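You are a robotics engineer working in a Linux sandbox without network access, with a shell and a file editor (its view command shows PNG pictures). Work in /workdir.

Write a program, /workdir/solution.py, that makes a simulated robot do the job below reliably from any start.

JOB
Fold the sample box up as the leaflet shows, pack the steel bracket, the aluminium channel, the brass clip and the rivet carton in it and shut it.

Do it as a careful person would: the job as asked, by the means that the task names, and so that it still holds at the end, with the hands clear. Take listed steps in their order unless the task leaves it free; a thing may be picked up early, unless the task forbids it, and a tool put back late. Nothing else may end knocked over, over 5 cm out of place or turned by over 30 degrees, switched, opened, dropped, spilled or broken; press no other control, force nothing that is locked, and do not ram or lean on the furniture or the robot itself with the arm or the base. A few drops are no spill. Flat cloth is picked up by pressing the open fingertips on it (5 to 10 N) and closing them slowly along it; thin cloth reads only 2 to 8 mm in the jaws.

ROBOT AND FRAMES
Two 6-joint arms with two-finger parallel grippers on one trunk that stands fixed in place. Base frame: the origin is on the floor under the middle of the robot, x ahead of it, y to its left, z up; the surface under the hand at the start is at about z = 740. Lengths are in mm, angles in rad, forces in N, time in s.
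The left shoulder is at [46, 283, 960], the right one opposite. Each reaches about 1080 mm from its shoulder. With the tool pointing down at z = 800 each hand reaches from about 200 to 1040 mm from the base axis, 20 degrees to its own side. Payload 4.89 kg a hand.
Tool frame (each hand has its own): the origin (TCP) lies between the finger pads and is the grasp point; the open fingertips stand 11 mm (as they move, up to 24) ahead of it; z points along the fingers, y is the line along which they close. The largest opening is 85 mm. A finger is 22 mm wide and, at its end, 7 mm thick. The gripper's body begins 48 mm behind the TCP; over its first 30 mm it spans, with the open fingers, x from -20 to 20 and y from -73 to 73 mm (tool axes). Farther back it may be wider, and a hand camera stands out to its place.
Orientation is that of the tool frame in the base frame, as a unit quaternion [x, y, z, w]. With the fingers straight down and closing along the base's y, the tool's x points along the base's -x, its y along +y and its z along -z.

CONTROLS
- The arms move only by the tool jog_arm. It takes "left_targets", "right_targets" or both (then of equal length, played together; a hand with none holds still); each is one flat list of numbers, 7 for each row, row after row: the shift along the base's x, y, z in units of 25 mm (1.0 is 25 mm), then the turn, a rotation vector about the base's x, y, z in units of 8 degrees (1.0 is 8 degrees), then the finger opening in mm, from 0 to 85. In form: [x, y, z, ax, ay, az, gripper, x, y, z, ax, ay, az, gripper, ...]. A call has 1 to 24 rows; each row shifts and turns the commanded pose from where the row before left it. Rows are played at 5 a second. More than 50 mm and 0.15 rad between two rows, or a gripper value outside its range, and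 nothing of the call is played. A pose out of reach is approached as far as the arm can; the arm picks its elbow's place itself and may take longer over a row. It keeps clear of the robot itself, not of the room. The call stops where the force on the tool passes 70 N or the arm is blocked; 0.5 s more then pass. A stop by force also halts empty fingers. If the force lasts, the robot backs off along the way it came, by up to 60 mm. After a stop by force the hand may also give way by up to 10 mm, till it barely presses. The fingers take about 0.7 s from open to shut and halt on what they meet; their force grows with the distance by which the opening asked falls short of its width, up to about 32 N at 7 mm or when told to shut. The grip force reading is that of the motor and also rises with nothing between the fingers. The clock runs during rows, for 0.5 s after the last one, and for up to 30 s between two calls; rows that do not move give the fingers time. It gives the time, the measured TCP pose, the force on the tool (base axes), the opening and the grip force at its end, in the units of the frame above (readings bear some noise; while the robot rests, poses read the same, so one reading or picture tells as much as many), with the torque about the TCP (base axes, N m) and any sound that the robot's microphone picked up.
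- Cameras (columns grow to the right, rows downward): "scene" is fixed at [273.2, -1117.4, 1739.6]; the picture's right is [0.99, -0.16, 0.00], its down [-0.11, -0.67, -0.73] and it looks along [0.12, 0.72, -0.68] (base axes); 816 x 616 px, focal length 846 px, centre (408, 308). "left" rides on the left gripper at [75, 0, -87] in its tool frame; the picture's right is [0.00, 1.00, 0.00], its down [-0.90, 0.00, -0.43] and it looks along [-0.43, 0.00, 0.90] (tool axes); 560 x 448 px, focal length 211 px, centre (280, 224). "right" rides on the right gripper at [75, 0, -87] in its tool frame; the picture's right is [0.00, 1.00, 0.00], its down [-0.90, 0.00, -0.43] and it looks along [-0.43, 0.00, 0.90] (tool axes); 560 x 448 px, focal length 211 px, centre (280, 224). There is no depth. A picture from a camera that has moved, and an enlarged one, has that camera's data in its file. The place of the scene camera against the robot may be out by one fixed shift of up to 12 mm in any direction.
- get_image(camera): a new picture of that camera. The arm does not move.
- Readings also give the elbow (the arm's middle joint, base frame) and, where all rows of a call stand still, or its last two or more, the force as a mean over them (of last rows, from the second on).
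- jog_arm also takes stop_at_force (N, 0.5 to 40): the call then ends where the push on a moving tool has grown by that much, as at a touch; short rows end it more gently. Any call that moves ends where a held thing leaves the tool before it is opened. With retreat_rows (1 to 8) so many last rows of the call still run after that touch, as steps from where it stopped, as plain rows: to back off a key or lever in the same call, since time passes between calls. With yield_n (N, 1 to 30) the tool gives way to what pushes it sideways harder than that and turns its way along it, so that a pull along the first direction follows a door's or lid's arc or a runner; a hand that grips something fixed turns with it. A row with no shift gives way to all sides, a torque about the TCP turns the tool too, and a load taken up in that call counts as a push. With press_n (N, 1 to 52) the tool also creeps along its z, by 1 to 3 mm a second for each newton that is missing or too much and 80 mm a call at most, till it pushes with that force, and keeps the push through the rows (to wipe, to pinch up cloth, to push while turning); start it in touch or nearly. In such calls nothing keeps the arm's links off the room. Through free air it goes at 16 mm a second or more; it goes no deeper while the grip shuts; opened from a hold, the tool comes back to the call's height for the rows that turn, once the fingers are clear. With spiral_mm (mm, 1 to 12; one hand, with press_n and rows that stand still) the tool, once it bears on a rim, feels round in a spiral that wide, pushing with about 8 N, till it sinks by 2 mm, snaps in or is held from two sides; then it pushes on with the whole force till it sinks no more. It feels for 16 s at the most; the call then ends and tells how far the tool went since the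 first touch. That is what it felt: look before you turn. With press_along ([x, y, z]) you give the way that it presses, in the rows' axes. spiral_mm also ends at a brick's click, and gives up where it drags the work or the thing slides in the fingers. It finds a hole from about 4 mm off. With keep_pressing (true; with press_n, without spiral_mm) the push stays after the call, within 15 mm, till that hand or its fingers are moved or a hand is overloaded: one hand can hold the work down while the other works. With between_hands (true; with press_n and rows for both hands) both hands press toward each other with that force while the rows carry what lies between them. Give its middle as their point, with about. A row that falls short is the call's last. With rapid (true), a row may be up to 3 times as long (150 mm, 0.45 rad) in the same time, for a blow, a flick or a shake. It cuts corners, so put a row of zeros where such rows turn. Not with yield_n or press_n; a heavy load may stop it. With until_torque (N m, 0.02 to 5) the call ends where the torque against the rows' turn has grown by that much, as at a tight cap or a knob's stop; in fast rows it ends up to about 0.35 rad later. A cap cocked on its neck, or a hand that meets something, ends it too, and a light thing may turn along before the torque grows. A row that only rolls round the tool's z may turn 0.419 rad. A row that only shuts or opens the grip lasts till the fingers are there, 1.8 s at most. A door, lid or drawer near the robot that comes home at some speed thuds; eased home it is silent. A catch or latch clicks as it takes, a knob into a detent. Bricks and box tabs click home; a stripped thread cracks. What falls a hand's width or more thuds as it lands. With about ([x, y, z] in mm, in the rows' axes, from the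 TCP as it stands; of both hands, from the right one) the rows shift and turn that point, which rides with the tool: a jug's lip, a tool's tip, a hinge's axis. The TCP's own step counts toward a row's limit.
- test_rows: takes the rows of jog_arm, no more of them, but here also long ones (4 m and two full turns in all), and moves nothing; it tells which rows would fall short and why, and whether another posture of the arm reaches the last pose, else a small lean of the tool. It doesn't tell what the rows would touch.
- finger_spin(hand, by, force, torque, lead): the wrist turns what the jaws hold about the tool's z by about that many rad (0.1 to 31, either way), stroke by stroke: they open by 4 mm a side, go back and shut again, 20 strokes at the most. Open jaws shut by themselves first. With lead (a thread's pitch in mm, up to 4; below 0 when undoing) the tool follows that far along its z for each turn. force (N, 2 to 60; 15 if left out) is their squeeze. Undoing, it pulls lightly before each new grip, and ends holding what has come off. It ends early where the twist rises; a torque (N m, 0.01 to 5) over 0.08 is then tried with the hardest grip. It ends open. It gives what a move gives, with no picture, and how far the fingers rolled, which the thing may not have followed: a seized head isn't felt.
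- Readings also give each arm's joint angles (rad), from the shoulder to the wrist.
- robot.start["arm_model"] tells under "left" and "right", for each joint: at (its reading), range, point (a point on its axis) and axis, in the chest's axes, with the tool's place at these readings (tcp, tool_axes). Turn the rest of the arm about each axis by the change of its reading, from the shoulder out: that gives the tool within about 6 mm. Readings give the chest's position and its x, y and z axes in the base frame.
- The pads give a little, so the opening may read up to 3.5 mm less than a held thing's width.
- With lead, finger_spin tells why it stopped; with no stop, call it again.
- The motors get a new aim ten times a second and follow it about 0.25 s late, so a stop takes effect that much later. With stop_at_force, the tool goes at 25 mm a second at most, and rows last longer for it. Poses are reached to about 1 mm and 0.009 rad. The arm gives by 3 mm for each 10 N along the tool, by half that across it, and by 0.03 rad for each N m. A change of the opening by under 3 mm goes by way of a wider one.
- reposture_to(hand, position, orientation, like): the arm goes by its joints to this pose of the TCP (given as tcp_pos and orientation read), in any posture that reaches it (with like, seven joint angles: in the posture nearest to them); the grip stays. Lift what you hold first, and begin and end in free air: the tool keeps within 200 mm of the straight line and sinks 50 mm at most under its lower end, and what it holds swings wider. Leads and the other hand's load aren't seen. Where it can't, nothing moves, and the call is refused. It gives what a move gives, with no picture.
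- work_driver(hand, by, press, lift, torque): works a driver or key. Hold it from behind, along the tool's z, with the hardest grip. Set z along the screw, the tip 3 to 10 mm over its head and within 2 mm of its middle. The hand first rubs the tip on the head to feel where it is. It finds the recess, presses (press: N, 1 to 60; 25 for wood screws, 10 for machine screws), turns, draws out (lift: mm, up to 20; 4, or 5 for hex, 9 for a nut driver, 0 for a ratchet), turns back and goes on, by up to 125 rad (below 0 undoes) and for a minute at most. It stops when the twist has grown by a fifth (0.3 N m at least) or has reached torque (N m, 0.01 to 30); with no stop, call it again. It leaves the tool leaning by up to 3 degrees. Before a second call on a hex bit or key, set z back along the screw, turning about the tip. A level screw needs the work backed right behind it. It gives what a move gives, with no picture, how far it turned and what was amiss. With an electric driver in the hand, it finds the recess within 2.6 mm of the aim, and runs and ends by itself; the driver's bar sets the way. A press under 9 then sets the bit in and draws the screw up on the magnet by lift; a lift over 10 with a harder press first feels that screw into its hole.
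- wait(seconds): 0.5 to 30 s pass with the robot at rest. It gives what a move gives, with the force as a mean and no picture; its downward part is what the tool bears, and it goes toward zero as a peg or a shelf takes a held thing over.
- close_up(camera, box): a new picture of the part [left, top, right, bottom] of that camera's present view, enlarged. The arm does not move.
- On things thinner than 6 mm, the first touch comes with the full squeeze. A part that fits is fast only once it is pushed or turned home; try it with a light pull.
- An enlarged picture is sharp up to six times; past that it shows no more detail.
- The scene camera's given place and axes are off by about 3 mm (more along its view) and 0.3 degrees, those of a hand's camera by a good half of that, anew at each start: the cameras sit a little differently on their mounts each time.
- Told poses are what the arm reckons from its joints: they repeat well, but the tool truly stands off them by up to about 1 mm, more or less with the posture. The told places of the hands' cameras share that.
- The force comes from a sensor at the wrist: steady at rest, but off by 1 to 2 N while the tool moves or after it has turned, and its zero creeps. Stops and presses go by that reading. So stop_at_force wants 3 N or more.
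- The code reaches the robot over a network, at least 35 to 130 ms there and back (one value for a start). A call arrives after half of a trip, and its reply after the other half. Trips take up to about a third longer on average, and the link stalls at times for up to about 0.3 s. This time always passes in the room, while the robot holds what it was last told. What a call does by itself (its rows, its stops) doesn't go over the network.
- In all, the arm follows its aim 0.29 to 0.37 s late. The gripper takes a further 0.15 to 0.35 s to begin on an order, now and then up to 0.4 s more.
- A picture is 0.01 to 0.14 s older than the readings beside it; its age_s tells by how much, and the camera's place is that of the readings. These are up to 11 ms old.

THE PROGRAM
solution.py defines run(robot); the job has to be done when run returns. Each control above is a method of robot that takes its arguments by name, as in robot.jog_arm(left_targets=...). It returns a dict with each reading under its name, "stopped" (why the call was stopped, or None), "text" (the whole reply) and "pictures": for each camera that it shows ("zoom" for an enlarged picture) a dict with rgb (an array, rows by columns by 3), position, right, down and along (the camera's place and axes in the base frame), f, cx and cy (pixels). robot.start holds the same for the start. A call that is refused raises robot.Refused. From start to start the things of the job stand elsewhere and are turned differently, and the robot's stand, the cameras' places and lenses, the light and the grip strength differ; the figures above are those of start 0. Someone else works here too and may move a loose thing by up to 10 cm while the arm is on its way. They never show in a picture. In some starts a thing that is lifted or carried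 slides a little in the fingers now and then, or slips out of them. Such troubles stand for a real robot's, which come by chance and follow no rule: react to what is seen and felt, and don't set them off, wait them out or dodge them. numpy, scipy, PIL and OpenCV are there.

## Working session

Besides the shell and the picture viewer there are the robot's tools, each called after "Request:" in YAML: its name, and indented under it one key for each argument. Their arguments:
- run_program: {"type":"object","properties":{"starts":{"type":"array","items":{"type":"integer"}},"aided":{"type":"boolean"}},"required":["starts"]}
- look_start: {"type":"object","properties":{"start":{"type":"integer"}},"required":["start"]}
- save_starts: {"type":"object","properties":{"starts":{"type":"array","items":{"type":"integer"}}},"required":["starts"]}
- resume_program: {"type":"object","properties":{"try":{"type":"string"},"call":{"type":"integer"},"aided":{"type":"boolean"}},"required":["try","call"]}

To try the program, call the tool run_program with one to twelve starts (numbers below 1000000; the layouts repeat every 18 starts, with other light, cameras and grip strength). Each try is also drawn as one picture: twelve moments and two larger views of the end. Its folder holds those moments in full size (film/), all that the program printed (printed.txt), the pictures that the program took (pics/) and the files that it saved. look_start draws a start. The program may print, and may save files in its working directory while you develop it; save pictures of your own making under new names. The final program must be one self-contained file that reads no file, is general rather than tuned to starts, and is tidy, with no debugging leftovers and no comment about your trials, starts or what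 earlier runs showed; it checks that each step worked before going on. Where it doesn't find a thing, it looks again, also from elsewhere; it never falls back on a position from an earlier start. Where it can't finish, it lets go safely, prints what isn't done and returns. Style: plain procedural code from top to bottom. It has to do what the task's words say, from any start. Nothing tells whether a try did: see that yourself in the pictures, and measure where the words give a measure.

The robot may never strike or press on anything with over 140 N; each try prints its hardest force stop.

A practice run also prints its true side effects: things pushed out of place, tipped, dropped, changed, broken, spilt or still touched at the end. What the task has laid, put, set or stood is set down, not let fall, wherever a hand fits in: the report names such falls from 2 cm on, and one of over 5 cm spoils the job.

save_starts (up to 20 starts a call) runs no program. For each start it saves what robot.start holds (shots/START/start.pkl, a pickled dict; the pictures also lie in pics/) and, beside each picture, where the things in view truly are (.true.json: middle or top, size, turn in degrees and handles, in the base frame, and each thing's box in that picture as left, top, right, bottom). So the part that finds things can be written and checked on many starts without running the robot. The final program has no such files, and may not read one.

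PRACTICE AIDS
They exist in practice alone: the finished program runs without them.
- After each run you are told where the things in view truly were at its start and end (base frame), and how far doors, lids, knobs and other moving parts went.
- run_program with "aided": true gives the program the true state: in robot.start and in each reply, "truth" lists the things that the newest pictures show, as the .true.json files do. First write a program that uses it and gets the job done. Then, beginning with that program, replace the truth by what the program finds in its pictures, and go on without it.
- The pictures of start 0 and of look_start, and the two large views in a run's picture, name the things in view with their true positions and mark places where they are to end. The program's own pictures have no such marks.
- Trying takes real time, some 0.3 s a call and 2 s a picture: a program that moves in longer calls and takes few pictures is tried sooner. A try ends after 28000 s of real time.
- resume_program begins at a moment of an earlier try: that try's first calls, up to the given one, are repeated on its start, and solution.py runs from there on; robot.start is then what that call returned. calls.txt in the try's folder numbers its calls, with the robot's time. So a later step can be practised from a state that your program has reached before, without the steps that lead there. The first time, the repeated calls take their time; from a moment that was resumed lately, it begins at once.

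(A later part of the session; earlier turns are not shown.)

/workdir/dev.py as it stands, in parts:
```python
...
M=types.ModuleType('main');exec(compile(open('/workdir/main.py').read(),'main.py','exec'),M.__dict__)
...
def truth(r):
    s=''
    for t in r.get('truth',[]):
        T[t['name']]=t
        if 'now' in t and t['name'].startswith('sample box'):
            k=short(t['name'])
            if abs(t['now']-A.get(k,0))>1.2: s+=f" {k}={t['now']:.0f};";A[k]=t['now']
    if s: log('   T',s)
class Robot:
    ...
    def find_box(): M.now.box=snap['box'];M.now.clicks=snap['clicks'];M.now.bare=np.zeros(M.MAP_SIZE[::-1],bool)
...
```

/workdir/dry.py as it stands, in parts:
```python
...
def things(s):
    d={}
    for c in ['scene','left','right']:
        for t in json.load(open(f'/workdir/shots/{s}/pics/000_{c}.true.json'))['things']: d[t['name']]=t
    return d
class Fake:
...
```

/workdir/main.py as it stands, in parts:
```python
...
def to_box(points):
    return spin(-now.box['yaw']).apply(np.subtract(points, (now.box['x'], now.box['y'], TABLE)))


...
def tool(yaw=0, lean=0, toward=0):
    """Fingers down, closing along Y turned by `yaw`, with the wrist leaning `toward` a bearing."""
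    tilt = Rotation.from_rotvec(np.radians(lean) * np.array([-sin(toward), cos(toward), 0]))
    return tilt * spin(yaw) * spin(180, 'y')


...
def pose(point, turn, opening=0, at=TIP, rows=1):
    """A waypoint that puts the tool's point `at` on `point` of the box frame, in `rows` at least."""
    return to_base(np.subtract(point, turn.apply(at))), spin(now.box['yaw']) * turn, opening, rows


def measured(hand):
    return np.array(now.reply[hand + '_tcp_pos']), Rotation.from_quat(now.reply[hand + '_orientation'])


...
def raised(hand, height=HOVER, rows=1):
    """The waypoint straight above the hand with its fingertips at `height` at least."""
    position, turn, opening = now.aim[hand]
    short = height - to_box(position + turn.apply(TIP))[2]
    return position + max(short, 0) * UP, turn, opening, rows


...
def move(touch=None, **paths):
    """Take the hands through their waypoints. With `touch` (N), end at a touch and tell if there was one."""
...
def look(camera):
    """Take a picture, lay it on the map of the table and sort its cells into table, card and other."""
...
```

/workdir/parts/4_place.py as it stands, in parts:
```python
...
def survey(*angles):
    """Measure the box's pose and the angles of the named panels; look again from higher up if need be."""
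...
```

```bash
cd /workdir && cat dev.py solution.py step.sh d.sh && cat fold.py
```

```text
"dev wrapper: loads main.py, logs moves and truth"
import sys,inspect,pickle,json,types,traceback,numpy as np
M=types.ModuleType('main');exec(compile(open('/workdir/main.py').read(),'main.py','exec'),M.__dict__)
LOG=open('log.txt','w');T={};A={};SNAP=[];N=[0]
def f(v): return '('+','.join(f'{x:.1f}' for x in v)+')'
def log(*a): print(*a,file=LOG,flush=True)
def where(): return '<'.join(f'{s.function}:{s.lineno}' for s in inspect.stack(0) if s.filename=='main.py' and s.function not in('move','wait','look','run','carry_out','<listcomp>'))
def say(*a): log('SAY',*a);print(*a)
M.print=say
def short(n): return n[11:].replace('left','far').replace('right','near').replace('lid wing','wing').replace('lid flap','flap')
def truth(r):
    s=''
    for t in r.get('truth',[]):
        T[t['name']]=t
        if 'now' in t and t['name'].startswith('sample box'):
            k=short(t['name'])
            if abs(t['now']-A.get(k,0))>1.2: s+=f" {k}={t['now']:.0f};";A[k]=t['now']
    if s: log('   T',s)
class Robot:
    def __init__(s,r): s.r=r;s.start=r.start;s.Refused=r.Refused
    def __getattr__(s,k):
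        def call(**kw):
            r=getattr(s.r,k)(**kw);N[0]+=1
            if k in('jog_arm','wait'):
                t=f"{N[0]} t{r['t']:.0f} {where()}"
                for h in M.HANDS:
                    if k=='wait' or h+'_targets' in kw:
                        R=M.spin(-M.now.box['yaw']);p=np.array(r[h+'_tcp_pos']);tip=p+M.Rotation.from_quat(r[h+'_orientation']).apply(M.TIP)
                        t+=f" {h[0]}{f(M.to_box(tip))} e{f(R.apply(p-M.now.aim[h][0]))} F{f(R.apply(r[h+'_ft_force']))} g{r[h+'_opening']}"
                log(t)
                x=[l for l in r['text'].split('\n') if not l.startswith(('t:','left_','right_','chest','left joints','right joints','stops so far'))]
                if x and 'as was asked' not in r['text']: log('   !',' | '.join(x)[:300])
            elif 'pictures' in r: log(N[0],'pic',kw['camera'],where());truth(r)
            return r
        return call
chart=M.chart
def chart2():
    chart();b=M.now.box;t=T.get('sample box');s=f"SURVEY {N[0]} box({b['x']:.0f},{b['y']:.0f},{b['yaw']:.1f})"
    if t: s+=f" err({b['x']-t['centre'][0]:.1f},{b['y']-t['centre'][1]:.1f},{(b['yaw']-t['yaw'])%360-180:.1f}) tilt{t['tilt']} "+' '.join(f'{k}:{b[k]:.0f}/{v:.0f}' for k,v in A.items() if abs(b[k]-v)>4)
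    else: s+=' '+' '.join(f'{k}:{v:.0f}' for k,v in b.items() if k in M.PANELS and (not SNAP or v!=SNAP[-1]['box'][k]))
    log(s);SNAP.append(dict(n=N[0],box=dict(b),A=dict(A),T=dict(T),clicks=M.now.clicks));json.dump(SNAP,open('snap.json','w'),default=float)
M.chart=chart2
bp=M.best_place
def best_place(s):
    p=bp(s)
    if p is not None: log('PLAN',f(p))
    return p
M.best_place=best_place
co=M.carry_out
def carry_out(steps): log('STEP',N[0],steps[0].title);co(steps)
M.carry_out=carry_out
def zoom(p=(0,0,20),half=150):
    c=SCENE[0];d=M.to_base(p)-c['position'];z=d@c['along'];u,v=c['cx']+c['f']*(d@c['right'])/z,c['cy']+c['f']*(d@c['down'])/z;k=half*c['f']/z
    M.now.robot.close_up(camera='scene',box=[int(max(0,u-k*1.32)),int(max(0,v-k)),int(min(816,u+k*1.32)),int(min(616,v+k))])
M.zoom=zoom;SCENE=[None]
def run(robot):
    SCENE[0]=robot.start['pictures']['scene']
    try: M.run(Robot(robot))
    except Exception: print(traceback.format_exc()[-900:])
def resume(robot,folder,call,first,last=None):
    "call: the last jog before a survey's pictures"
    snap=[s for s in json.load(open(f'/workdir/runs/{folder}/snap.json')) if s['n']>=call][0]
    SCENE[0]={k:np.array(v) for k,v in json.load(open(f'/workdir/runs/{folder}/pics/000_scene.json')).items()} if __import__('os').path.exists(f'/workdir/runs/{folder}/pics/000_scene.json') else robot.get_image(camera='scene')['pictures']['scene']
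    M.STEPS[:]=M.STEPS[first:last]
    def find_box(): M.now.box=snap['box'];M.now.clicks=snap['clicks'];M.now.bare=np.zeros(M.MAP_SIZE[::-1],bool)
    M.find_box=find_box
    try: M.run(Robot(robot))
    except Exception: print(traceback.format_exc()[-900:])
def raw(robot,folder,call,grip,press={}):
    snap=[s for s in json.load(open(f'/workdir/runs/{folder}/snap.json')) if s['n']<=call][-1]
    SCENE[0]={k:np.array(v) for k,v in json.load(open(f'/workdir/runs/{folder}/pics/000_scene.json')).items()}
    n=M.now;n.robot=Robot(robot);n.reply=robot.start;n.box=snap['box'];n.clicks=snap['clicks'];n.bare=np.zeros(M.MAP_SIZE[::-1],bool)
    n.aim={h:(M.measured(h)[0]-press.get(h,0)*M.UP,M.measured(h)[1],g) for h,g in zip(M.HANDS,grip)}
import sys; sys.path.insert(0,'/workdir')
from dev import *
M.ATTEMPTS=1
def run(robot): resume(robot,'037_start3',118,4)
#!/bin/bash
# step.sh run "title" nlines
awk -v t="$2" '/^STEP/{on=index($0,t)>0} on' runs/$1/log.txt | grep -v -E " pic |stand_back" | sed -E 's/<[a-z_:<0-9]+//; s/ g0\.[0-9]//g; s/ t[0-9]+//' | head -${3:-40}
export OMP_NUM_THREADS=1
(python3 dry2.py 0 1 2 3 4 5 6 7 8 > /tmp/a.txt 2>&1 &  python3 dry2.py 9 10 11 12 13 14 15 16 17 > /tmp/b.txt 2>&1; wait); cat /tmp/a.txt /tmp/b.txt | grep -v -E "^The box|^ *\{\}" | sed 's/\. */ /g; s/fold \(in\|up\) the//'
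from lib import *
TIP=(0,0,24)
def other(h): return 'left' if h=='right' else 'right'
def tip(h,off=TIP,measured=False):
    if measured:
        r=S['last'];return B(np.array(r[h+'_tcp_pos'])+Rot.from_quat(r[h+'_orientation']).apply(off))
    return B(S[h]['p']+S[h]['R'].apply(off))
def force(h): return S['R'].inv().apply(S['last'][h+'_ft_force'])
def rise(h,z=90,g=None):
    p=tip(h);return P((p[0],p[1],max(z,p[2])),S['R'].inv()*S[h]['R'],S[h]['g'] if g is None else g,TIP)
def look(p=None,half=None): return zoom(S.get("at",(0,0,20)) if p is None else p,half or S.get("half",150))
def reach(g): return float(np.interp(g,[0,20,40,60,85],[24,23.7,22,18.7,11.5]))

def pry(h,hinge,out,width,spot,RH,push=15,press=11):
    hinge=np.array([*hinge,0.]);out=np.array([*out,0.]);up=np.array([0,0,1.]);o=other(h)
    R=ori(0 if out[0] else (90 if h=='left' else -90))
    C=R.inv().apply(-10*out)+TIP
    def at(d,z,n=1): return P(hinge+d*out+z*up,R,0,C,n)
    away=np.array([0,110 if o=='left' else -110,0]);p=tip(o)
    go(**{h:[rise(h,70),rise(h,70),at(width+5,70,2),at(width+5,70,2),at(width+5,6)],o:[rise(o,70),P(away+(p[0],p[1],70),RH,0,TIP),P(away+(*spot,70),RH,0,TIP),P((*spot,70),RH,0,TIP),P((*spot,14),RH,0,TIP)]},tag='near')
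    go(**{h:at(width+5,-4,8)},stop_at_force=3,tag=None)
    floor=tip(h)[2];f0=force(h)
    radial=S[h]['p'][:2]-(60,420 if h=='left' else -420);dig=-0.1*S['R'].apply(out)[:2]@radial/np.linalg.norm(radial)
    go(**{o:P((*spot,3-press),RH,0,TIP,n=4),h:[at(width+5,floor+2),at(width+2,floor+1)]},tag='hold')
    d=width-6;z=floor+0.6+9*dig
    go(**{h:at(d,z,4)},tag='pre')
    for i in range(4):
        F=(force(h)-f0)@out
        if F>push-2 or S.get('dry'): break
        step=np.clip((push-F)/1.4,1,5);d-=step
        z+=floor+0.6-tip(h,C,True)[2]+1.4*step*dig
        go(**{h:at(d,z,2)},tag='pre')
    edge=(tip(h,C,True)-hinge)@out;shift=edge-width+0.5;r=d-shift;print('shift',shift,'r',r)
    go(**{h:[at(edge+0.3,floor+0.6,2),at(edge+0.3,floor-1.5,2)]},tag='down')
    def arc(a): a=np.radians(a);return at(shift+r*np.cos(a),z+width*np.sin(a))
    go(**{h:[at(d,z,2)]+[arc(a) for a in (4,9,14,20,27,35)]},tag='35')
    go(**{h:[at(shift+width-2,z+width*.5),at(shift+width+5,10),at(shift+width+4,2.5)]},tag=None);look()
    def arc(a): a=np.radians(a);return at(shift+(width-4)*np.cos(a),min(width*(np.sin(a)-.2),width*.72))
    go(**{h:[arc(a) for a in (15,22,30,38,46,55)]},tag='55')
    go(**{h:[arc(a) for a in (65,78,90)]},tag='90')
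    return lambda d,z,n=1:at(d+shift,z,n)

def crease(h,at,r,angle,hold):
    def arc(a): a=np.radians(a);return at(r*np.cos(a)+1.5*np.sin(a),1.5+r*np.sin(a)-1.5*np.cos(a))
    go(**{h:[arc(a) for a in np.linspace(100,angle,7)]},tag='crease');w(hold)
    look()
    go(**{h:[arc(a) for a in np.linspace(angle-15,65,5)]},tag=None)
    look()

def side(s):
    at=pry('right',(s*81.5,0),(s,0),48.5,(-s*50,0),ori(0,35,90+s*15))
    crease('right',at,36,165,8)

def hold(h,spot,RH,press=5):
    return [rise(h,70),P((*spot,70),RH,0,TIP,n=2),P((*spot,12),RH,0,TIP),P((*spot,3-press),RH,0,TIP,n=3)]

def ear(h,s,e,gap,secs):
    "s: side, e: +1 front, -1 back"
    R=ori(90 if h=='left' else -90)
    def at(x,y,z,g=45,n=1): return P((s*(x+g/2),e*y,z+reach(g)),R,g,n=n)
    def pinch(g,z=22,n=1): return at(85-g,60,z,g,n)
    go(**{h:[rise(h,65),at(130,95,65,n=3),at(130,95,9),at(112,122,9),at(88,140,9),at(64,134,10),at(51,115,14,n=2),at(52,94,19,n=2),at(57,80,22),at(62,62,22)]},tag='sweep')
    go(**{h:[pinch(30,n=2),pinch(20,n=2),pinch(gap,n=3)]},tag='pinch');w(secs);look()
    go(**{h:[pinch(22,n=3),pinch(30,n=2),pinch(30,65)]},tag=None);look()

def front():
    at=pry('left',(0,86.6),(0,1),101.4,(0,-40),ori(0,35,-90),push=8,press=7)
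    look((0,80,20))
    def arc(a,r=95,z=0): a=np.radians(a);return at(r*np.cos(a)+1.5*np.sin(a),z+1.5+r*np.sin(a)-1.5*np.cos(a))
    go(left=[arc(78),arc(90,88)],tag='90');look((0,80,20))
    go(left=[arc(a,38,48) for a in (105,120,135)],tag='135');look((0,80,20))
    go(left=[arc(a,34,48) for a in (150,165,175)],tag='175');look((0,80,20))

def lock():
    R=ori(0);RH=ori(0,35,-90)
    def at(g,z,y=89,n=1): return P((0,y-g/2,z+reach(g)),R,g,n=n)
    go(left=P((0,66,56),R,0,TIP),right=rise('right',20),tag='spin');sync('right')
    go(right=[P((0,0,12),RH,0,TIP),P((0,0,-6),RH,0,TIP,n=3)],tag='hold')
    go(left=[at(36,57,92,n=4),at(36,45,90),at(36,8,n=6)],tag='down');see()
    go(left=[at(30,8,n=2),at(24,9,n=2),at(18,11,n=2),at(12,14,n=2),at(3,18,84.5,n=2),at(3,26,84.5,n=4)],tag='shut');see()
    go(left=[at(3,15,84.5,n=2),at(24,15,95,n=4),at(24,62,95),at(0,62,83,n=3)],tag='out');see()
    for z in (48,45,42,39):
        go(left=at(0,z,83,n=3),tag='press');see()
    go(left=at(0,70,83),tag='up');see()

def wing(s,secs):
    at=pry('right',(s*77.3,-228),(s,0),40.2,(-s*42,-222),ori(0,37,90+s*15),push=17,press=14)
    crease('right',at,28,178,secs)

def locate():
    r=look((0,-100,20),260);T={t['name']:np.array(t['centre']) for t in r['truth'] if 'centre' in t}
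    c=T['sample box'];d=c-T.get('sample box lid',c-S['R'].apply([0,1,0]));setbox(c,np.degrees(np.arctan2(d[1],d[0]))-90);print('box',c,S['R'].as_euler('xyz',degrees=True)[2])
def flap(angle,secs):
    at=pry('right',(0,-298),(0,-1),40,(0,-190),ori(0,30,90),push=17,press=13)
    crease('right',at,28,angle,secs)

def pack(c,yaw,width,slot):
    "yaw: direction of the long side in the base frame"
    a=(yaw-S['R'].as_euler('xyz',degrees=True)[2]+90)%180-90;p=B((*c,740));R=ori(a)
    go(left=[rise('left',100),P((p[0],p[1],100),R,width+24,TIP),P((p[0],p[1],30),R,width+24,TIP),P((p[0],p[1],2),R,width+24,TIP,n=3)],tag='at')
    go(left=P((p[0],p[1],2),R,width-12,TIP),tag='grip')
    go(left=[P((p[0],p[1],70),R,width-12,TIP,n=3),P((*slot,70),ori(),width-12,TIP),P((*slot,12),ori(),width-12,TIP),P((*slot,5),ori(),width-12,TIP,n=2)],tag='down')
    go(left=[P((*slot,5),ori(),width+8,TIP,n=2),P((*slot,80),ori(),width+8,TIP,n=3)],tag=None)

def raise_lid():
    RH=ori(0,45,90)
    go(left=[P((-81.5,20,80),RH,0,TIP),P((-81.5,20,57),RH,0,TIP),P((-81.5,20,41),RH,0,TIP,n=3)],tag='hold')
    def T(y,z,lean,g,n=1): return P((0,y,z),ori(0,lean,-90),g,(0,g/2+3,reach(g)),n)
    def arc(a,r,lean=48,g=0,n=1): a=np.radians(a);return T(-86.6-r*np.cos(a)-1.5*np.sin(a),1.5+r*np.sin(a),lean,g,n)
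    def flap(a,g,out=0,n=1):
        Q=Rot.from_euler('x',-a,degrees=True);p=np.array([0,-211.4,0])+(14+out)*np.array([0,-.6,.8])
        return P(Q.apply(p)+(0,-86.6,1.5),Q*ori(0,37,-90),g,TIP,n)
    go(right=[flap(0,26,50,3),flap(0,26,0,3),flap(0,0)],tag='pinch')
    go(right=[flap(a,0) for a in (3,8,15,22,30,38,46,54,60)],tag='60');look()
    go(right=[flap(a,0) for a in (52,44,36,30)]+[flap(30,26,0,3),flap(30,26,45)],tag='free');look()
    go(right=[T(-330,170,30,0),T(-330,75,60,0),arc(21,190,60),arc(30,190,60)],tag='30');look()
    go(right=[arc(a,r,58,55) for a,r in ((40,185),(50,180),(60,175),(70,160),(76,135),(82,110),(88,100))],tag='88');look()
    go(right=[cup(e) for e in (90,80,70,62,55)],tag='e55');look()
def cup(e,n=1):
    e=np.radians(e);y=-86.6+50*np.cos(e)-1.5*np.sin(e);z=49.6+50*np.sin(e)+1.5*np.cos(e)
    return P((0,y+1.5,z),ori(0,min(58,np.degrees(np.arccos((y+88.1)/57))),-90),55,(0,29.5,reach(55)),n)
def behind(a,r,lean=58,g=55,n=1):
    a=np.radians(a);return P((0,-86.6-r*np.cos(a)-1.5*np.sin(a),1.5+r*np.sin(a)),ori(0,lean,-90),g,(0,g/2+3,reach(g)),n)
def shut():
    RH=ori(0,58,90);E=(0,-4,24)
    go(right=[cup(70),cup(90)]+[behind(a,100) for a in (75,60,45)],tag='slack')
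    go(left=[P((-81.5,20,60),ori(0,45,90),0,TIP,2),P((-81.5,40,80),ori(0,45,90),0,TIP),P((-70,115,70),RH,0,TIP),P((0,105,38),RH,0,E),P((0,88.5,36),RH,0,E,n=3)],tag='stop');look()
    go(right=[behind(a,100) for a in (55,65,75,85)]+[cup(e) for e in (90,80,70,62,55)],tag='e55');look()
    go(right=[cup(e) for e in (48,41,34,27,21,16)],tag='e16');look()
    RH=ori(0,35,90)
    go(left=[P((0,125,36),ori(0,58,90),0,E,2),P((0,125,90),RH,0,E),P((0,99,84),RH,0,E),P((0,86,72),RH,0,E,n=2),P((0,68,68),RH,0,E,n=3)],tag='flap');look()
    go(left=P((0,69,58),RH,0,E,n=3),right=cup(11),tag='in');look()
    go(left=[P((0,90,60),RH,0,E,n=2),P((0,95,100),RH,0,E)],tag='off');look()
    go(right=[cup(e,2) for e in (7,3,0,-3)],tag='e0');look()
    go(left=[P((0,55,100),RH,0,E),P((0,55,60),RH,0,E,n=3),P((0,55,50),RH,0,E,n=3)],tag='press');look()
    go(left=rise('left',120),right=rise('right',120));look();w(10);look()
```

```bash
cd /workdir && ls; ls runs | tail -12; ls runs/040_start3 runs/040_start3/pics | tail -30; grep -E "^STEP|^SURVEY|PLAN" runs/040_start3/log.txt; tail -5 runs/040_start3/calls.txt; cat dry2.py; nproc
```

```text
__pycache__
blank.npy
d.sh
dev.py
dry.py
dry2.py
fold.py
fold_v1.py
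geo.py
lib.py
main.py
mk.sh
mont.py
parts
pics
rect.py
runs
shots
show.py
solution.py
start0
step.sh
t.py
tv.py
v.sh
030_start17
031_start17
032_start17
034_start17
034_start3
035_start17
036_start17
037_start17
037_start3
038_start17
039_start3
040_start3
217_zoom.json
217_zoom.png
222_left.json
222_left.png
223_right.json
223_right.png
225_left.json
225_left.png
226_right.json
226_right.png
245_left.json
245_left.png
246_right.json
246_right.png
248_left.json
248_left.png
249_right.json
249_right.png
267_left.json
267_left.png
268_right.json
268_right.png
270_left.json
270_left.png
271_right.json
271_right.png
283_left.json
283_left.png
284_right.json
284_right.png
SURVEY 3 box(469,-165,-2.7) err(1.0,-2.2,0.3) tilt0 flap:25/30
STEP 3 fold and lock the front wall
SURVEY 31 box(470,-167,-2.7) err(1.8,-2.2,0.3) tilt0 far front ear:95/90 near front ear:95/90 flap:25/30 inner wall:90/86
STEP 31 fold in the far back ear
SURVEY 42 box(471,-167,-2.7) err(2.3,-2.2,0.3) tilt0 far front ear:95/90 near front ear:95/90 flap:25/30 inner wall:90/86
STEP 42 fold in the near back ear
SURVEY 53 box(473,-167,-1.9) err(3.0,-1.7,0.1) tilt0 far front ear:95/90 near front ear:95/90 flap:25/30 near back ear:95/-40 inner wall:90/86
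STEP 53 fold up the back wall
SURVEY 69 box(475,-162,-2.2) err(3.1,-2.2,-0.2) tilt0 far front ear:95/90 near front ear:95/90 flap:25/31 inner wall:90/86 back wall:15/78
STEP 69 fold in the far wing
SURVEY 90 box(474,-162,-2.2) err(2.1,-1.2,0.8) tilt0 far front ear:95/90 near front ear:95/90 flap:25/31 inner wall:90/86 far wing:101/94
STEP 90 fold in the near wing
SURVEY 110 box(478,-163,-2.5) err(2.2,-1.7,0.4) tilt0 far front ear:95/90 near front ear:95/90 flap:25/31 inner wall:90/86 far wing:101/94
STEP 110 fold in the flap
SURVEY 125 box(477,-163,-2.4) err(1.4,-2.2,0.6) tilt0 far front ear:95/90 near front ear:95/90 inner wall:90/86 far wing:101/94
239 427.4 s jog_arm
240 428.4 s jog_arm
241 432.5 s jog_arm
242 432.5 s get_image
243 432.7 s get_image
"dry run of main.py with drawn pictures"
import sys,json,os,numpy as np,cv2,pickle
from dry import Fake,things,LEAF
from scipy.spatial.transform import Rotation as Rot
import main as M
def edges(n):
    class R:
        def get_image(s,camera): return pickle.load(open(f'shots/{n}/start.pkl','rb'))
    M.now.robot=R();g=np.any([M.look(c).card<-0.5 for c in ('left','right','scene')],0)
    g=cv2.morphologyEx(np.uint8(g),cv2.MORPH_OPEN,np.ones((45,45),np.uint8))
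    return 100+np.argmax(g.sum(0)>60)+2,-950+np.nonzero(g.sum(1)>100)[0].max()-2
class F(Fake):
    def __init__(s,n):
        super().__init__(n,warn=int(os.environ.get('W',12)));s.x0,s.y1=edges(n);b=s.T['sample box']
        s.box0={**dict.fromkeys(M.PANELS,0),'x':b['centre'][0],'y':b['centre'][1],'yaw':b['yaw']%360-180};s.found=False
    def jog_arm(s,**k):
        touch=k.pop('stop_at_force',None);r=super().jog_arm(**k)
        r['right_opening']=max(r['right_opening'],2)
        if touch:
            r['stopped']='as was asked'
            for h in M.HANDS:
                if h+'_targets' in k: r[h+'_tcp_pos']=r[h+'_tcp_pos']+(0,0,4)
        return r
    def get_image(s,camera):
        R=Rot.from_quat(s.r[camera+'_orientation']);c=dict(position=s.r[camera+'_tcp_pos']+R.apply([75,0,-87]),right=R.apply([0,1,0]),down=R.apply([-.903,0,-.43]),along=R.apply([-.43,0,.903]),f=211.2,cx=280.,cy=224.)
        im=np.full((448,560,3),120,np.uint8)
        def poly(P,col):
            P=np.array(P,float);P=np.vstack([a+(b-a)*np.linspace(0,1,40)[:,None] for a,b in zip(P,np.roll(P,1,0))]) if len(P)<20 else P
            d=P-c['position'];z=d@c['along'];d=d[z>15];z=z[z>15]
            if len(z)>2: cv2.fillConvexPoly(im,cv2.convexHull(np.int32(np.stack([280+211.2*(d@c['right'])/z,224+211.2*(d@c['down'])/z],1))),col)
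        poly([(s.x0,s.y1,740),(s.x0+700,s.y1,740),(s.x0+700,-1200,740),(s.x0,-1200,740)],(100,126,108))
        poly(s.leaf,(220,220,220))
        for p in M.corners(M.now.box if s.found else s.box0): poly(p,(182,150,110))
        for k,col in (('steel bracket',(130,130,135)),('aluminium channel',(200,200,200)),('brass clip',(200,160,50)),('rivet carton',(200,60,50))):
            t=s.T[k];poly(Rot.from_euler('z',t['yaw'],degrees=True).apply([(a*t['size'][0]/2,b*t['size'][1]/2,z*9.5) for a in (1,-1) for b in (1,-1) for z in (1,-1)])+t['centre'],col)
        return {'pictures':{camera:{**c,'rgb':im}}}
fb,bp=M.find_box,M.best_place
def find_box(): fb();M.now.robot.found=True
def best_place(needs):
    p=bp(needs)
    if p is not None: print('   move',np.round([M.now.box[k] for k in ('x','y','yaw')]),'->',np.round(p),needs[0].title)
    return p
def carry_out(s):
    M.now.clicks=2;M.make_room(s);s[0].action(*s[0].arguments)
M.find_box,M.best_place,M.carry_out=find_box,best_place,carry_out
M.confirm_box=lambda:None
M.zoom=lambda *a:None
def force(h):
    L=sys._getframe(1).f_locals
    return L['out']*20 if 'idle' in L else np.zeros(3)
M.force=force
ft=M.fit
M.fit=lambda v,b,a=():b if M.now.robot.found else ft(v,b,a)
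for n in map(int,sys.argv[1:]):
    f=F(n);print(n,'edge',f.x0,f.y1);M.run(f)
    seen={}
    for bad,where in f.log:
        for k,v in bad.items():
            key=(k,'<'.join(w for w in where.split('<') if not w.startswith(('move','jog','carry','run'))))
            if k not in seen or v<seen[k][0]: seen[k]=(v,key[1])
    print('   ',seen)
2
```

View /workdir/start0/pics/000_scene.png

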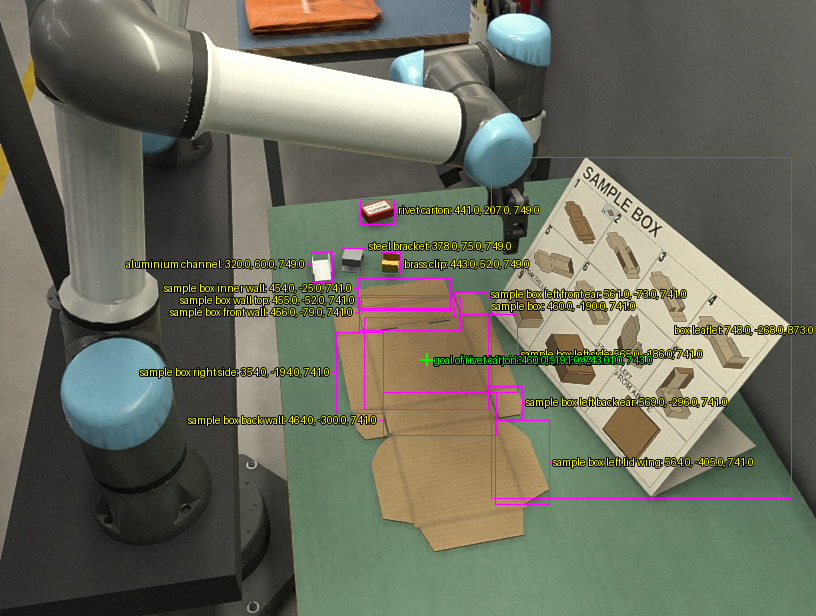

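```bash
cd /workdir && ls runs; ls runs/002*/pics pics | head -40; cat dry.py; cat mont.py; tail -30 runs/040_start3/log.txt
```

```text
002_start2
003_start2
004_start10
005_start10
006_start10
007_start10
008_start10
009_start10
010_start10
011_start10
012_start10
013_start10
014_start10
015_start10
016_start10
017_start17
018_start17
019_start17
020_start17
021_start17
022_start17
023_start17
024_start17
025_start17
026_start17
027_start17
028_start17
029_start17
030_start17
031_start17
032_start17
034_start17
034_start3
035_start17
036_start17
037_start17
037_start3
038_start17
039_start3
040_start3
pics:
a.png
all.png
b.png
m0.png
m1.png
m2.png

runs/002_start2/pics:
000_left.json
000_left.png
000_right.json
000_right.png
000_scene.json
000_scene.png
002_scene.json
002_scene.png
"Kinematic stand-in for the robot: reports clearances and joint limits along the rows."
import numpy as np,pickle,json,sys,inspect
from scipy.spatial.transform import Rotation as Rot
from scipy.spatial.distance import cdist
J=[0,1,3,4,5,6]
def rod(a,t):
    K=np.array([[0,-a[2],a[1]],[a[2],0,-a[0]],[-a[1],a[0],0]]);return np.eye(3)+np.sin(t)*K+(1-np.cos(t))*K@K
def fk(m,q):
    R=np.eye(3);t=np.array([0,0,960.]);pts=[];ax=[]
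    for j,a in zip(J,q):
        p=np.array(m['point'][j]);v=np.array(m['axis'][j]);v=v/np.linalg.norm(v)
        pts.append(R@p+t);ax.append(R@v);Q=rod(v,a-m['at'][j]);t=R@(p-Q@p)+t;R=R@Q
    return R@m['tcp']+t,R@np.array(m['tool_axes']).T,np.array(pts),np.array(ax)
def ik(m,q,p,R):
    q=q.copy();rg=np.array(m['range'])[J]
    for i in range(25):
        P,Q,pts,ax=fk(m,q);e=np.r_[(p-P)/300,Rot.from_matrix(R@Q.T).as_rotvec()]
        if np.abs(e).max()<5e-4: break
        Jm=np.vstack([np.cross(ax,P-pts).T/300,ax.T])
        q=np.clip(q+np.clip(Jm.T@np.linalg.solve(Jm@Jm.T+1e-4*np.eye(6),e),-.3,.3),rg[:,0],rg[:,1])
    return q,np.abs(e).max()*300
def seg(a,b,r): return [(*(a+(b-a)*t),r) for t in np.linspace(0,1,max(2,int(np.linalg.norm(b-a)/(r*.6))+1))]
def spheres(m,q,g):
    P,R,pts,ax=fk(m,q);u=lambda v:v/np.linalg.norm(v)
    e2=pts[2]+ax[1]*((pts[1]-pts[2])@ax[1]);w=P-242*R[:,2]
    A=seg(pts[1],e2,58)+seg(e2,pts[2],58)+seg(pts[2],pts[3],42)+seg(pts[3]-15*u(pts[4]-pts[3]),pts[4],43)+seg(pts[4]-18*u(w-pts[4]),w,43)+seg(w-18*R[:,2],P-105*R[:,2],40)
    z=np.interp(g,[0,20,40,60,85],[24,23.7,22,18.7,11.5]);H=[];a=np.array
    for s in (1,-1):
        for x in (-5,5): H+=seg(a([x,s*(g/2+4),z-6]),a([x,s*(g/2+7),z-36]),6.5)
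        H+=seg(a([0,s*(g/2+13),z-50]),a([0,s*(47+g*.1),-74-g*.12]),18)+seg(a([0,s*(g/2+10),z-48]),a([0,s*12,-80]),19)
        H+=[(s*80,0,-98,25)]+seg(a([s*35,0,-110]),a([s*70,0,-100]),10)
    H+=[(0,0,-80,32)]
    H=a(H);H[:,:3]=H[:,:3]@R.T+P
    return np.vstack([a(A),H]),len(A)
LEAF={4:((915,-160),-100),7:((812,-250),-86)}
def things(s):
    d={}
    for c in ['scene','left','right']:
        for t in json.load(open(f'/workdir/shots/{s}/pics/000_{c}.true.json'))['things']: d[t['name']]=t
    return d
class Fake:
    Refused=RuntimeError
    def __init__(s,n,warn=20):
        s.start=pickle.load(open(f'/workdir/shots/{n}/start.pkl','rb'));s.r=dict(s.start);s.m=s.start['arm_model'];s.T=things(n);s.warn=warn
        s.r['truth']=[s.T['sample box']];s.r['text']=''
        s.q={h:np.array(s.m[h]['at'])[J] for h in s.m};s.calls=0;s.log=[]
        c,y=(s.T['box leaflet']['centre'][:2],s.T['box leaflet']['yaw']) if 'box leaflet' in s.T else LEAF[n]
        y=np.radians(y);u=np.array([np.cos(y),np.sin(y),0]);v=np.array([-np.sin(y),np.cos(y),0])
        s.leaf=np.array([np.array([*c,740])+a*u+(-96+b*135)*v+[0,0,265*b] for a in np.linspace(-210,210,29) for b in np.linspace(0,1,20)])
    def jog_arm(s,left_targets=None,right_targets=None,**kw):
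        s.calls+=1;T={h:np.reshape(v,(-1,7)) for h,v in (('left',left_targets),('right',right_targets)) if v is not None}
        n=len(next(iter(T.values())));assert n<=24;r=s.r=dict(s.r);r['stopped']=None
        w=dict(arms=999,leaf=999,table=999,plate=999,reach=999,wrist=999)
        for i in range(n):
            for h,v in T.items():
                assert np.linalg.norm(v[i,:3])*25<=50 and np.radians(np.linalg.norm(v[i,3:6])*8)<=.42
                p=r[h+'_tcp_pos']=np.array(r[h+'_tcp_pos'])+v[i,:3]*25
                R=Rot.from_rotvec(np.radians(v[i,3:6]*8))*Rot.from_quat(r[h+'_orientation']);r[h+'_orientation']=R.as_quat();r[h+'_opening']=v[i,6]
                s.q[h],e=ik(s.m[h],s.q[h],p,R.as_matrix())
                w['reach']=min(w['reach'],-e if e>1 else np.degrees(s.q[h][2]));w['wrist']=min(w['wrist'],np.degrees(abs(np.sin(s.q[h][4]))))
            (A,na),(B,nb)=[spheres(s.m[h],s.q[h],r[h+'_opening']) for h in ('left','right')]
            w['arms']=min(w['arms'],(cdist(A[:,:3],B[:,:3])-A[:,3:]-B[:,3]).min());C=np.vstack([A,B])
            w['leaf']=min(w['leaf'],(cdist(C[:,:3],s.leaf)-C[:,3:]).min());D=C[C[:,3]>7]
            w['table']=min(w['table'],(D[:,2]-D[:,3]-740).min()+10)
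            w['plate']=min(w['plate'],(np.hypot(np.maximum(0,C[:,0]-165),np.maximum(0,C[:,2]-798))-C[:,3]).min())
        r['t']+=n*.2+.6
        bad={k:round(float(v)) for k,v in w.items() if v<s.warn}
        if bad: s.log.append((bad,'<'.join(f'{f.function}:{f.lineno}' for f in inspect.stack()[2:6] if f.function not in('<module>','main'))))
        return r
    def wait(s,seconds): s.r['t']+=seconds;s.r['stopped']=None;return s.r
    def close_up(s,**k): return s.r
    def get_image(s,**k): return s.r
if __name__=='__main__':
    import runpy,io,contextlib
    for n in sys.argv[1:]:
        F=Fake(int(n))
        with contextlib.redirect_stdout(io.StringIO()):
            import lib;lib.S['dry']=True
            runpy.run_path('/workdir/solution.py')['run'](F)
        print(n,'t',round(F.r['t']),'calls',F.calls)
        for l in F.log: print('  ',*l)
import sys
from PIL import Image
out=sys.argv[1]; n=int(sys.argv[2]); sc=float(sys.argv[3]); fs=sys.argv[4:]
ims=[Image.open(f).convert('RGB') for f in fs]
w=max(i.width for i in ims);h=max(i.height for i in ims)
W=Image.new('RGB',(w*n,h*((len(ims)+n-1)//n)))
for i,m in enumerate(ims): W.paste(m,(w*(i%n),h*(i//n)))
W.resize((int(W.width*sc),int(W.height*sc)),Image.LANCZOS).save(out)
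102 t394 push_up:505<fold_wing:641 r(-133.1,-228.5,1.5) e(-0.7,-0.6,-1.0) F(0.0,0.0,0.0) g0.0
103 t396 push_up:506<fold_wing:641 r(-89.6,-228.4,27.9) e(-1.3,-0.4,-1.0) F(-4.4,-1.2,1.4) g0.0
104 t398 crease:515<fold_wing:642 r(-61.0,-228.5,6.6) e(-0.5,-0.5,0.7) F(-4.2,-0.9,6.5) g0.0
105 t401 crease:516<fold_wing:642 l(45.8,-222.5,4.7) e(3.5,-0.2,15.5) F(-1.4,4.7,25.1) g0.0 r(-60.9,-228.5,6.6) e(-0.4,-0.5,0.7) F(-4.2,-1.1,6.5) g0.0
106 t403 crease:517<fold_wing:642 r(-99.3,-228.0,26.4) e(0.0,-0.1,-0.8) F(0.3,-0.2,-0.3) g0.0
107 t404 crease:518<fold_wing:642 r(-99.7,-228.2,79.0) e(-0.5,-0.3,-1.0) F(-0.2,-0.3,-0.6) g0.0
108 t408 stand_back:303<survey:319<fold_wing:644 l(39.9,119.7,225.1) e(-0.1,-0.3,-0.9) F(-3.2,1.0,-2.7) g85.3 r(39.8,-229.9,225.0) e(-0.2,0.0,-1.0) F(-0.3,-0.2,-0.5) g85.3
109 pic left survey:320<fold_wing:644
   T  near wing=97;
110 pic right survey:320<fold_wing:644
SURVEY 110 box(478,-163,-2.5) err(2.2,-1.7,0.4) tilt0 far front ear:95/90 near front ear:95/90 flap:25/31 inner wall:90/86 far wing:101/94
STEP 110 fold in the flap
111 t413 pin:446<fold_flap:651 l(0.2,-186.6,154.3) e(0.1,-0.5,-0.1) F(-3.6,1.5,-2.0) g0.0 r(-1.5,-360.0,153.3) e(-1.5,-0.1,-1.0) F(1.6,-1.7,0.4) g0.0
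112 pic left confirm_box:420<pin:448<fold_flap:651
113 pic right confirm_box:420<pin:448<fold_flap:651
114 t416 pin:449<fold_flap:651 l(1.0,-190.7,5.6) e(0.9,-0.6,0.5) F(-3.1,1.5,-2.2) g0.0
115 t417 pin:450<fold_flap:651 r(-1.8,-359.8,6.5) e(-1.8,0.2,-0.5) F(1.7,-1.3,0.3) g0.0
116 t418 fold_flap:652 l(1.3,-190.6,3.3) e(1.2,-0.3,10.1) F(-6.1,4.7,16.5) g0.0
117 t420 push_up:505<fold_flap:653 r(-1.6,-349.8,2.1) e(-1.6,0.2,-0.4) F(1.4,-2.3,0.7) g0.0
118 t422 push_up:506<fold_flap:653 r(-1.3,-306.8,28.4) e(-1.3,-0.7,-0.4) F(2.1,-5.6,-0.9) g0.0
119 t424 crease:515<fold_flap:654 r(-1.4,-303.4,28.5) e(-1.5,-0.7,-0.8) F(1.8,-5.7,-0.8) g0.0
120 t426 crease:516<fold_flap:654 l(1.4,-190.7,3.3) e(1.3,-0.4,10.1) F(-5.9,4.4,16.5) g0.0 r(-1.4,-303.4,28.5) e(-1.5,-0.7,-0.8) F(1.7,-5.5,-0.8) g0.0
121 t427 crease:517<fold_flap:654 r(-1.3,-327.9,17.6) e(-1.3,0.5,-0.7) F(1.2,-2.0,0.3) g0.0
122 t428 crease:518<fold_flap:654 r(-1.1,-328.2,79.1) e(-1.2,0.3,-0.9) F(1.7,-1.9,0.1) g0.0
123 t432 stand_back:303<survey:319<fold_flap:656 l(40.4,120.0,225.8) e(0.4,0.0,-0.2) F(-3.4,0.7,-2.7) g84.8 r(39.0,-230.4,225.1) e(-0.9,-0.4,-0.9) F(-0.2,-0.3,-0.4) g84.8
124 pic left survey:320<fold_flap:656
   T  flap=56;
125 pic right survey:320<fold_flap:656
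SURVEY 125 box(477,-163,-2.4) err(1.4,-2.2,0.6) tilt0 far front ear:95/90 near front ear:95/90 inner wall:90/86 far wing:101/94
SAY The box is folded, packed and shut.
```

```bash
cd /workdir && ls runs/003*/pics runs/004*/pics | head -40; ls shots | head -50 | tr '\n' ' '
```

```text
runs/003_start2/pics:
000_left.json
000_left.png
000_right.json
000_right.png
000_scene.json
000_scene.png
002_scene.json
002_scene.png
003_zoom.json
003_zoom.png
004_zoom.json
004_zoom.png
005_zoom.json
005_zoom.png
006_zoom.json
006_zoom.png
007_zoom.json
007_zoom.png
008_zoom.json
008_zoom.png
009_zoom.json
009_zoom.png
010_zoom.json
010_zoom.png
011_zoom.json
011_zoom.png

runs/004_start10/pics:
000_left.json
000_left.png
000_right.json
000_right.png
000_scene.json
000_scene.png
001_zoom.json
001_zoom.png
002_zoom.json
002_zoom.png
003_zoom.json
0 1 10 11 12 13 14 15 16 17 18 19 2 20 21 22 23 24 25 26 27 28 29 3 30 31 32 33 34 35 4 5 6 7 8 9 
```

```bash
cd /workdir && python3 mont.py pics/a.png 4 0.35 runs/003_start2/pics/*zoom.png runs/004_start10/pics/00[123]_zoom.png; python3 -c "
from PIL import Image;print(Image.open('/workdir/pics/a.png').size)"
```

```text
(1142, 646)
```

View /workdir/pics/a.png

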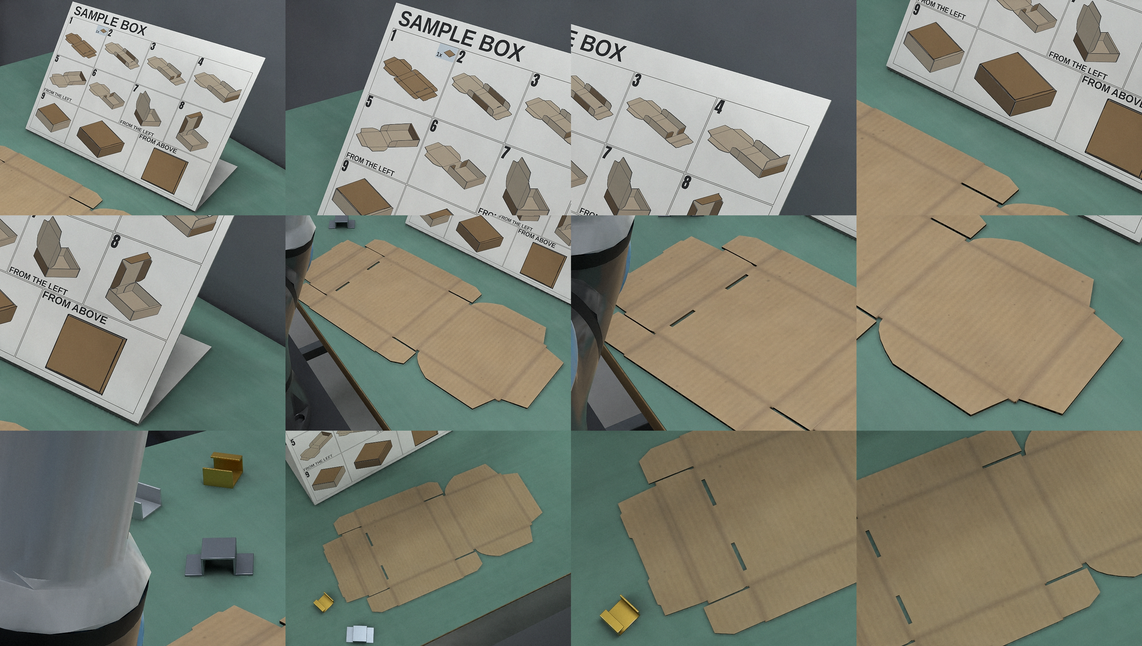

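```bash
cd /workdir && grep -l "left the tool" runs/*/printed.txt runs/*/log.txt 2>/dev/null; grep -h -B2 -A2 "left the tool" runs/02*/printed.txt runs/03*/printed.txt | cut -c1-260 | head -30; python3 - <<'E'
from dry import *
T=things(0)
for k in ('steel bracket','aluminium channel','brass clip','rivet carton'): print(T[k])
for n in range(18):
    F=Fake(n);T=F.T;s=''
    for k in ('steel bracket','aluminium channel','brass clip','rivet carton'):
        c=np.array(T[k]['centre']);s+=f" | {c[0]:.0f},{c[1]:.0f} L{np.hypot(*(c[:2]-(60,420))):.0f} leaf{np.linalg.norm(F.leaf-c,axis=1).min():.0f} {[round(v) for v in T[k]['size']] if n in(0,5,9) else ''}"
    print(n,s)
print(np.round(F.m['left']['range'],2).tolist())
E
```

```text
runs/020_start17/printed.txt
runs/022_start17/printed.txt
runs/023_start17/printed.txt
runs/024_start17/printed.txt
runs/032_start17/printed.txt
runs/036_start17/printed.txt
runs/034_start17/log.txt
runs/034_start3/log.txt
runs/036_start17/log.txt
   T  box(8.7,-18.2,1.0) yaw180.0 tilt0; right front ear=98; right side=82; left side=93; right back ear=-37; left back ear=-38; wall top=1; inner wall=1;
sweep t73/23 l p(91.8,54.2,41.7) e(1.2,-0.2,0.2) a0.1 F(1.4,3.2,1.9) g55.2
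   ! stopped in row 9 (left hand): the held thing left the tool; the commanded pose is now the measured one
pinch t76/26 l p(78.6,53.7,45.5) e(0.6,-0.3,-0.3) a0.2 F(2.0,2.1,1.7) g12.4
   T  box(4.7,-17.1,1.0) yaw-178.0 tilt0; left front ear=161; left side=92; right side=82; right back ear=-37; wall top=1; left back ear=-34; inner wall=1; right front ear=96;
--
open t99/11 l p(0.3,70.7,67.0) e(0.3,0.7,0.0) a0.4 F(-1.2,-1.9,1.3) g40.0
   T  box(0.0,0.0,1.0) yaw-179.0 tilt0; wall top=90; inner wall=10; front wall=91; left front ear=94; right front ear=94; right side=89; left side=89; right back ear=-38; left back ear=-38;
   ! stopped in row 4 (left hand): the held thing left the tool; the commanded pose is now the measured one
   stopped: stopped in row 4 (left hand): the held thing left the tool; the commanded pose is now the measured one
down t102/18 l p(0.5,73.1,50.0) e(0.5,-0.9,2.1) a0.4 F(-2.3,-3.0,1.0) g31.2
   T  box(0.0,0.0,1.0) yaw-179.0 tilt0; wall top=98; inner wall=35; front wall=90; left front ear=92; right front ear=92; right side=91; left side=90; right back ear=-38; left back ear=-38;
   ! stopped in row 2 (left hand): the held thing left the tool; the commanded pose is now the measured one
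   stopped: stopped in row 2 (left hand): the held thing left the tool; the commanded pose is now the measured one
down t105/26 l p(1.1,76.3,43.1) e(1.1,-0.2,2.8) a0.5 F(-0.6,-2.9,1.3) g26.0
   T  box(1.0,1.0,1.0) yaw-179.0 tilt0; wall top=98; inner wall=52; front wall=90; left front ear=91; right front ear=91; right side=91; left side=90; right back ear=-38; left back ear=-38;
--
 t100/1 r p(-1.0,-53.9,42.3) e(-0.4,0.9,-7.3) a0.3 F(-3.2,-0.7,-0.2) g0.0
hold t101/4 r p(-0.0,-13.8,23.4) e(-0.0,-0.0,9.7) a0.7 F(-9.1,-0.3,30.9) g0.0
   ! stopped in row 6 (left hand): the held thing left the tool; the commanded pose is now the measured one
   after t103/7 l p(0.8,73.7,47.9) e(0.8,-2.8,14.6) a0.4 F(-1.3,-0.2,-2.2) g27.2 r p(0.0,-14.4,25.3) e(0.0,-0.6,11.6) a0.8 F(-4.3,-2.8,6.4) g0.0
   ! stopped in row 3 (left hand): the held thing left the tool; the commanded pose is now the measured one
   after t104/9 l p(-0.1,74.3,38.6) e(-0.1,-2.2,5.3) a0.4 F(-1.3,-2.3,-2.2) g26.4 r p(-0.2,-14.0,24.9) e(-0.2,-0.2,11.2) a0.8 F(-3.8,-0.1,1.4) g0.0
   ! stopped in row 1 (left hand): the held thing left the tool; the commanded pose is now the measured one
   after t105/12 l p(0.6,75.5,36.3) e(0.6,-1.0,3.0) a0.4 F(-1.6,-2.8,-2.9) g26.0 r p(-0.1,-14.1,24.9) e(-0.1,-0.3,11.2) a0.8 F(-3.3,0.4,0.9) g0.0
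down t106/13 l p(0.2,75.9,35.2) e(0.2,-0.6,1.9) a0.4 F(-1.3,-4.6,0.7) g25.6
--
down t102/12 l p(0.2,70.0,29.0) e(0.2,-1.0,-1.3) a0.4 F(-1.3,-4.1,0.0) g36.4
   T  box(0.0,0.0,1.0) yaw-179.0 tilt0; inner wall=46; front wall=90; wall top=98; left front ear=92; right front ear=92; left side=90; right side=90; left back ear=-38; right back ear=-38;
   ! stopped in row 10 (left hand): the held thing left the tool
{'name': 'steel bracket', 'centre': [378.0, 75.0, 749.0], 'size': [60.0, 34.0, 19.0], 'yaw': 72.0, 'tilt': 0, 'foot_top_z': [740.0, 759.0], 'box': [465, 0, 529, 45]}
{'name': 'aluminium channel', 'centre': [320.0, 60.0, 749.0], 'size': [32.0, 56.0, 19.0], 'yaw': 0.0, 'tilt': 0, 'foot_top_z': [740.0, 759.0]}
{'name': 'brass clip', 'centre': [443.0, 52.0, 749.0], 'size': [34.0, 30.0, 19.0], 'yaw': -106.0, 'tilt': 0, 'foot_top_z': [740.0, 759.0], 'box': [439, 62, 485, 98]}
{'name': 'rivet carton', 'centre': [441.0, 207.0, 749.0], 'size': [55.0, 36.0, 19.0], 'yaw': -161.0, 'tilt': 0, 'foot_top_z': [740.0, 759.0], 'box': [552, 65, 560, 106]}
0  | 378,75 L469 leaf275 [60, 34, 19] | 320,60 L444 leaf314 [32, 56, 19] | 443,52 L531 leaf211 [34, 30, 19] | 441,207 L436 leaf340 [55, 36, 19]
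1  | 305,-54 L534 leaf256  | 389,143 L430 leaf327  | 547,145 L559 leaf289  | 320,29 L470 leaf284 
2  | 427,33 L533 leaf147  | 402,171 L423 leaf263  | 503,170 L509 leaf221  | 296,48 L441 leaf271 
3  | 405,54 L503 leaf353  | 357,146 L404 leaf440  | 326,68 L441 leaf432  | 597,30 L664 leaf179 
4  | 487,96 L536 leaf370  | 681,129 L686 leaf188  | 433,11 L554 leaf409  | 563,172 L561 leaf313 
5  | 479,193 L477 leaf396 [60, 34, 19] | 618,146 L622 leaf269 [32, 56, 19] | 485,53 L562 leaf312 [34, 30, 19] | 619,14 L691 leaf175 [55, 36, 19]
6  | 495,95 L543 leaf350  | 382,69 L476 leaf428  | 579,-6 L671 leaf221  | 677,-2 L748 leaf158 
7  | 419,-60 L599 leaf283  | 640,-43 L742 leaf62  | 317,-126 L603 leaf389  | 502,52 L575 leaf223 
8  | 354,162 L391 leaf391  | 527,266 L492 leaf326  | 541,198 L530 leaf263  | 327,260 L311 leaf464 
9  | 578,30 L648 leaf112 [60, 34, 19] | 353,173 L383 leaf352 [32, 56, 19] | 506,150 L521 leaf199 [34, 30, 19] | 411,84 L486 leaf282 [55, 36, 19]
10  | 309,122 L388 leaf335  | 380,311 L338 leaf342  | 407,166 L430 leaf247  | 293,238 L296 leaf379 
11  | 235,87 L376 leaf432  | 300,259 L289 leaf424  | 338,188 L362 leaf359  | 420,226 L409 leaf304 
12  | 710,73 L737 leaf79  | 491,165 L501 leaf273  | 621,127 L633 leaf157  | 395,229 L386 leaf388 
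13  | 321,127 L392 leaf339  | 243,-61 L515 leaf407  | 246,258 L247 leaf435  | 448,151 L472 leaf214 
14  | 479,37 L568 leaf244  | 386,26 L511 leaf331  | 389,112 L451 leaf355  | 460,148 L484 leaf312 
15  | 425,100 L485 leaf408  | 413,22 L532 leaf402  | 574,23 L649 leaf245  | 550,116 L577 leaf289 
16  | 622,4 L699 leaf89  | 326,-14 L509 leaf385  | 439,41 L536 leaf275  | 498,108 L538 leaf237 
17  | 505,73 L564 leaf233  | 327,33 L470 leaf412  | 500,164 L509 leaf242  | 412,135 L453 leaf326 
[[-2.97, 2.97], [-1.66, 1.95], [0.0, 0.0], [0.03, 2.86], [-1.15, 4.76], [-2.97, 2.97], [-3.05, 3.05]]
```

```bash
cd /workdir && cat > solution.py <<'E'
import sys; sys.path.insert(0,'/workdir')
from dev import *
import dry
def run(robot):
    R=Robot(robot);n=M.now;n.robot,n.reply=R,robot.start;n.aim={h:(*M.measured(h),85) for h in M.HANDS}
    truth(robot.start);M.find_box();M.survey()
    M.move(left=[M.pose((-20,240,330),M.tool(),85,(0,0,0))]*2);M.look('left')
    for k in ('steel bracket','aluminium channel','brass clip','rivet carton'):
        t=T[k];p=M.to_box(t['centre']);a=(t['yaw']-n.box['yaw']+(0 if 'carton' in k else 90)+90)%180-90
        w=M.pose((p[0],p[1],130),M.tool(a+np.random.uniform(-8,8)),85,(0,0,0));M.move(left=[M.raised('left',170),M.pose((p[0],p[1],190),M.tool(a),85,(0,0,0)),w,w]);M.look('left')
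    json.dump(T,open('truth.json','w'))
E
```

```text
(no output)
```

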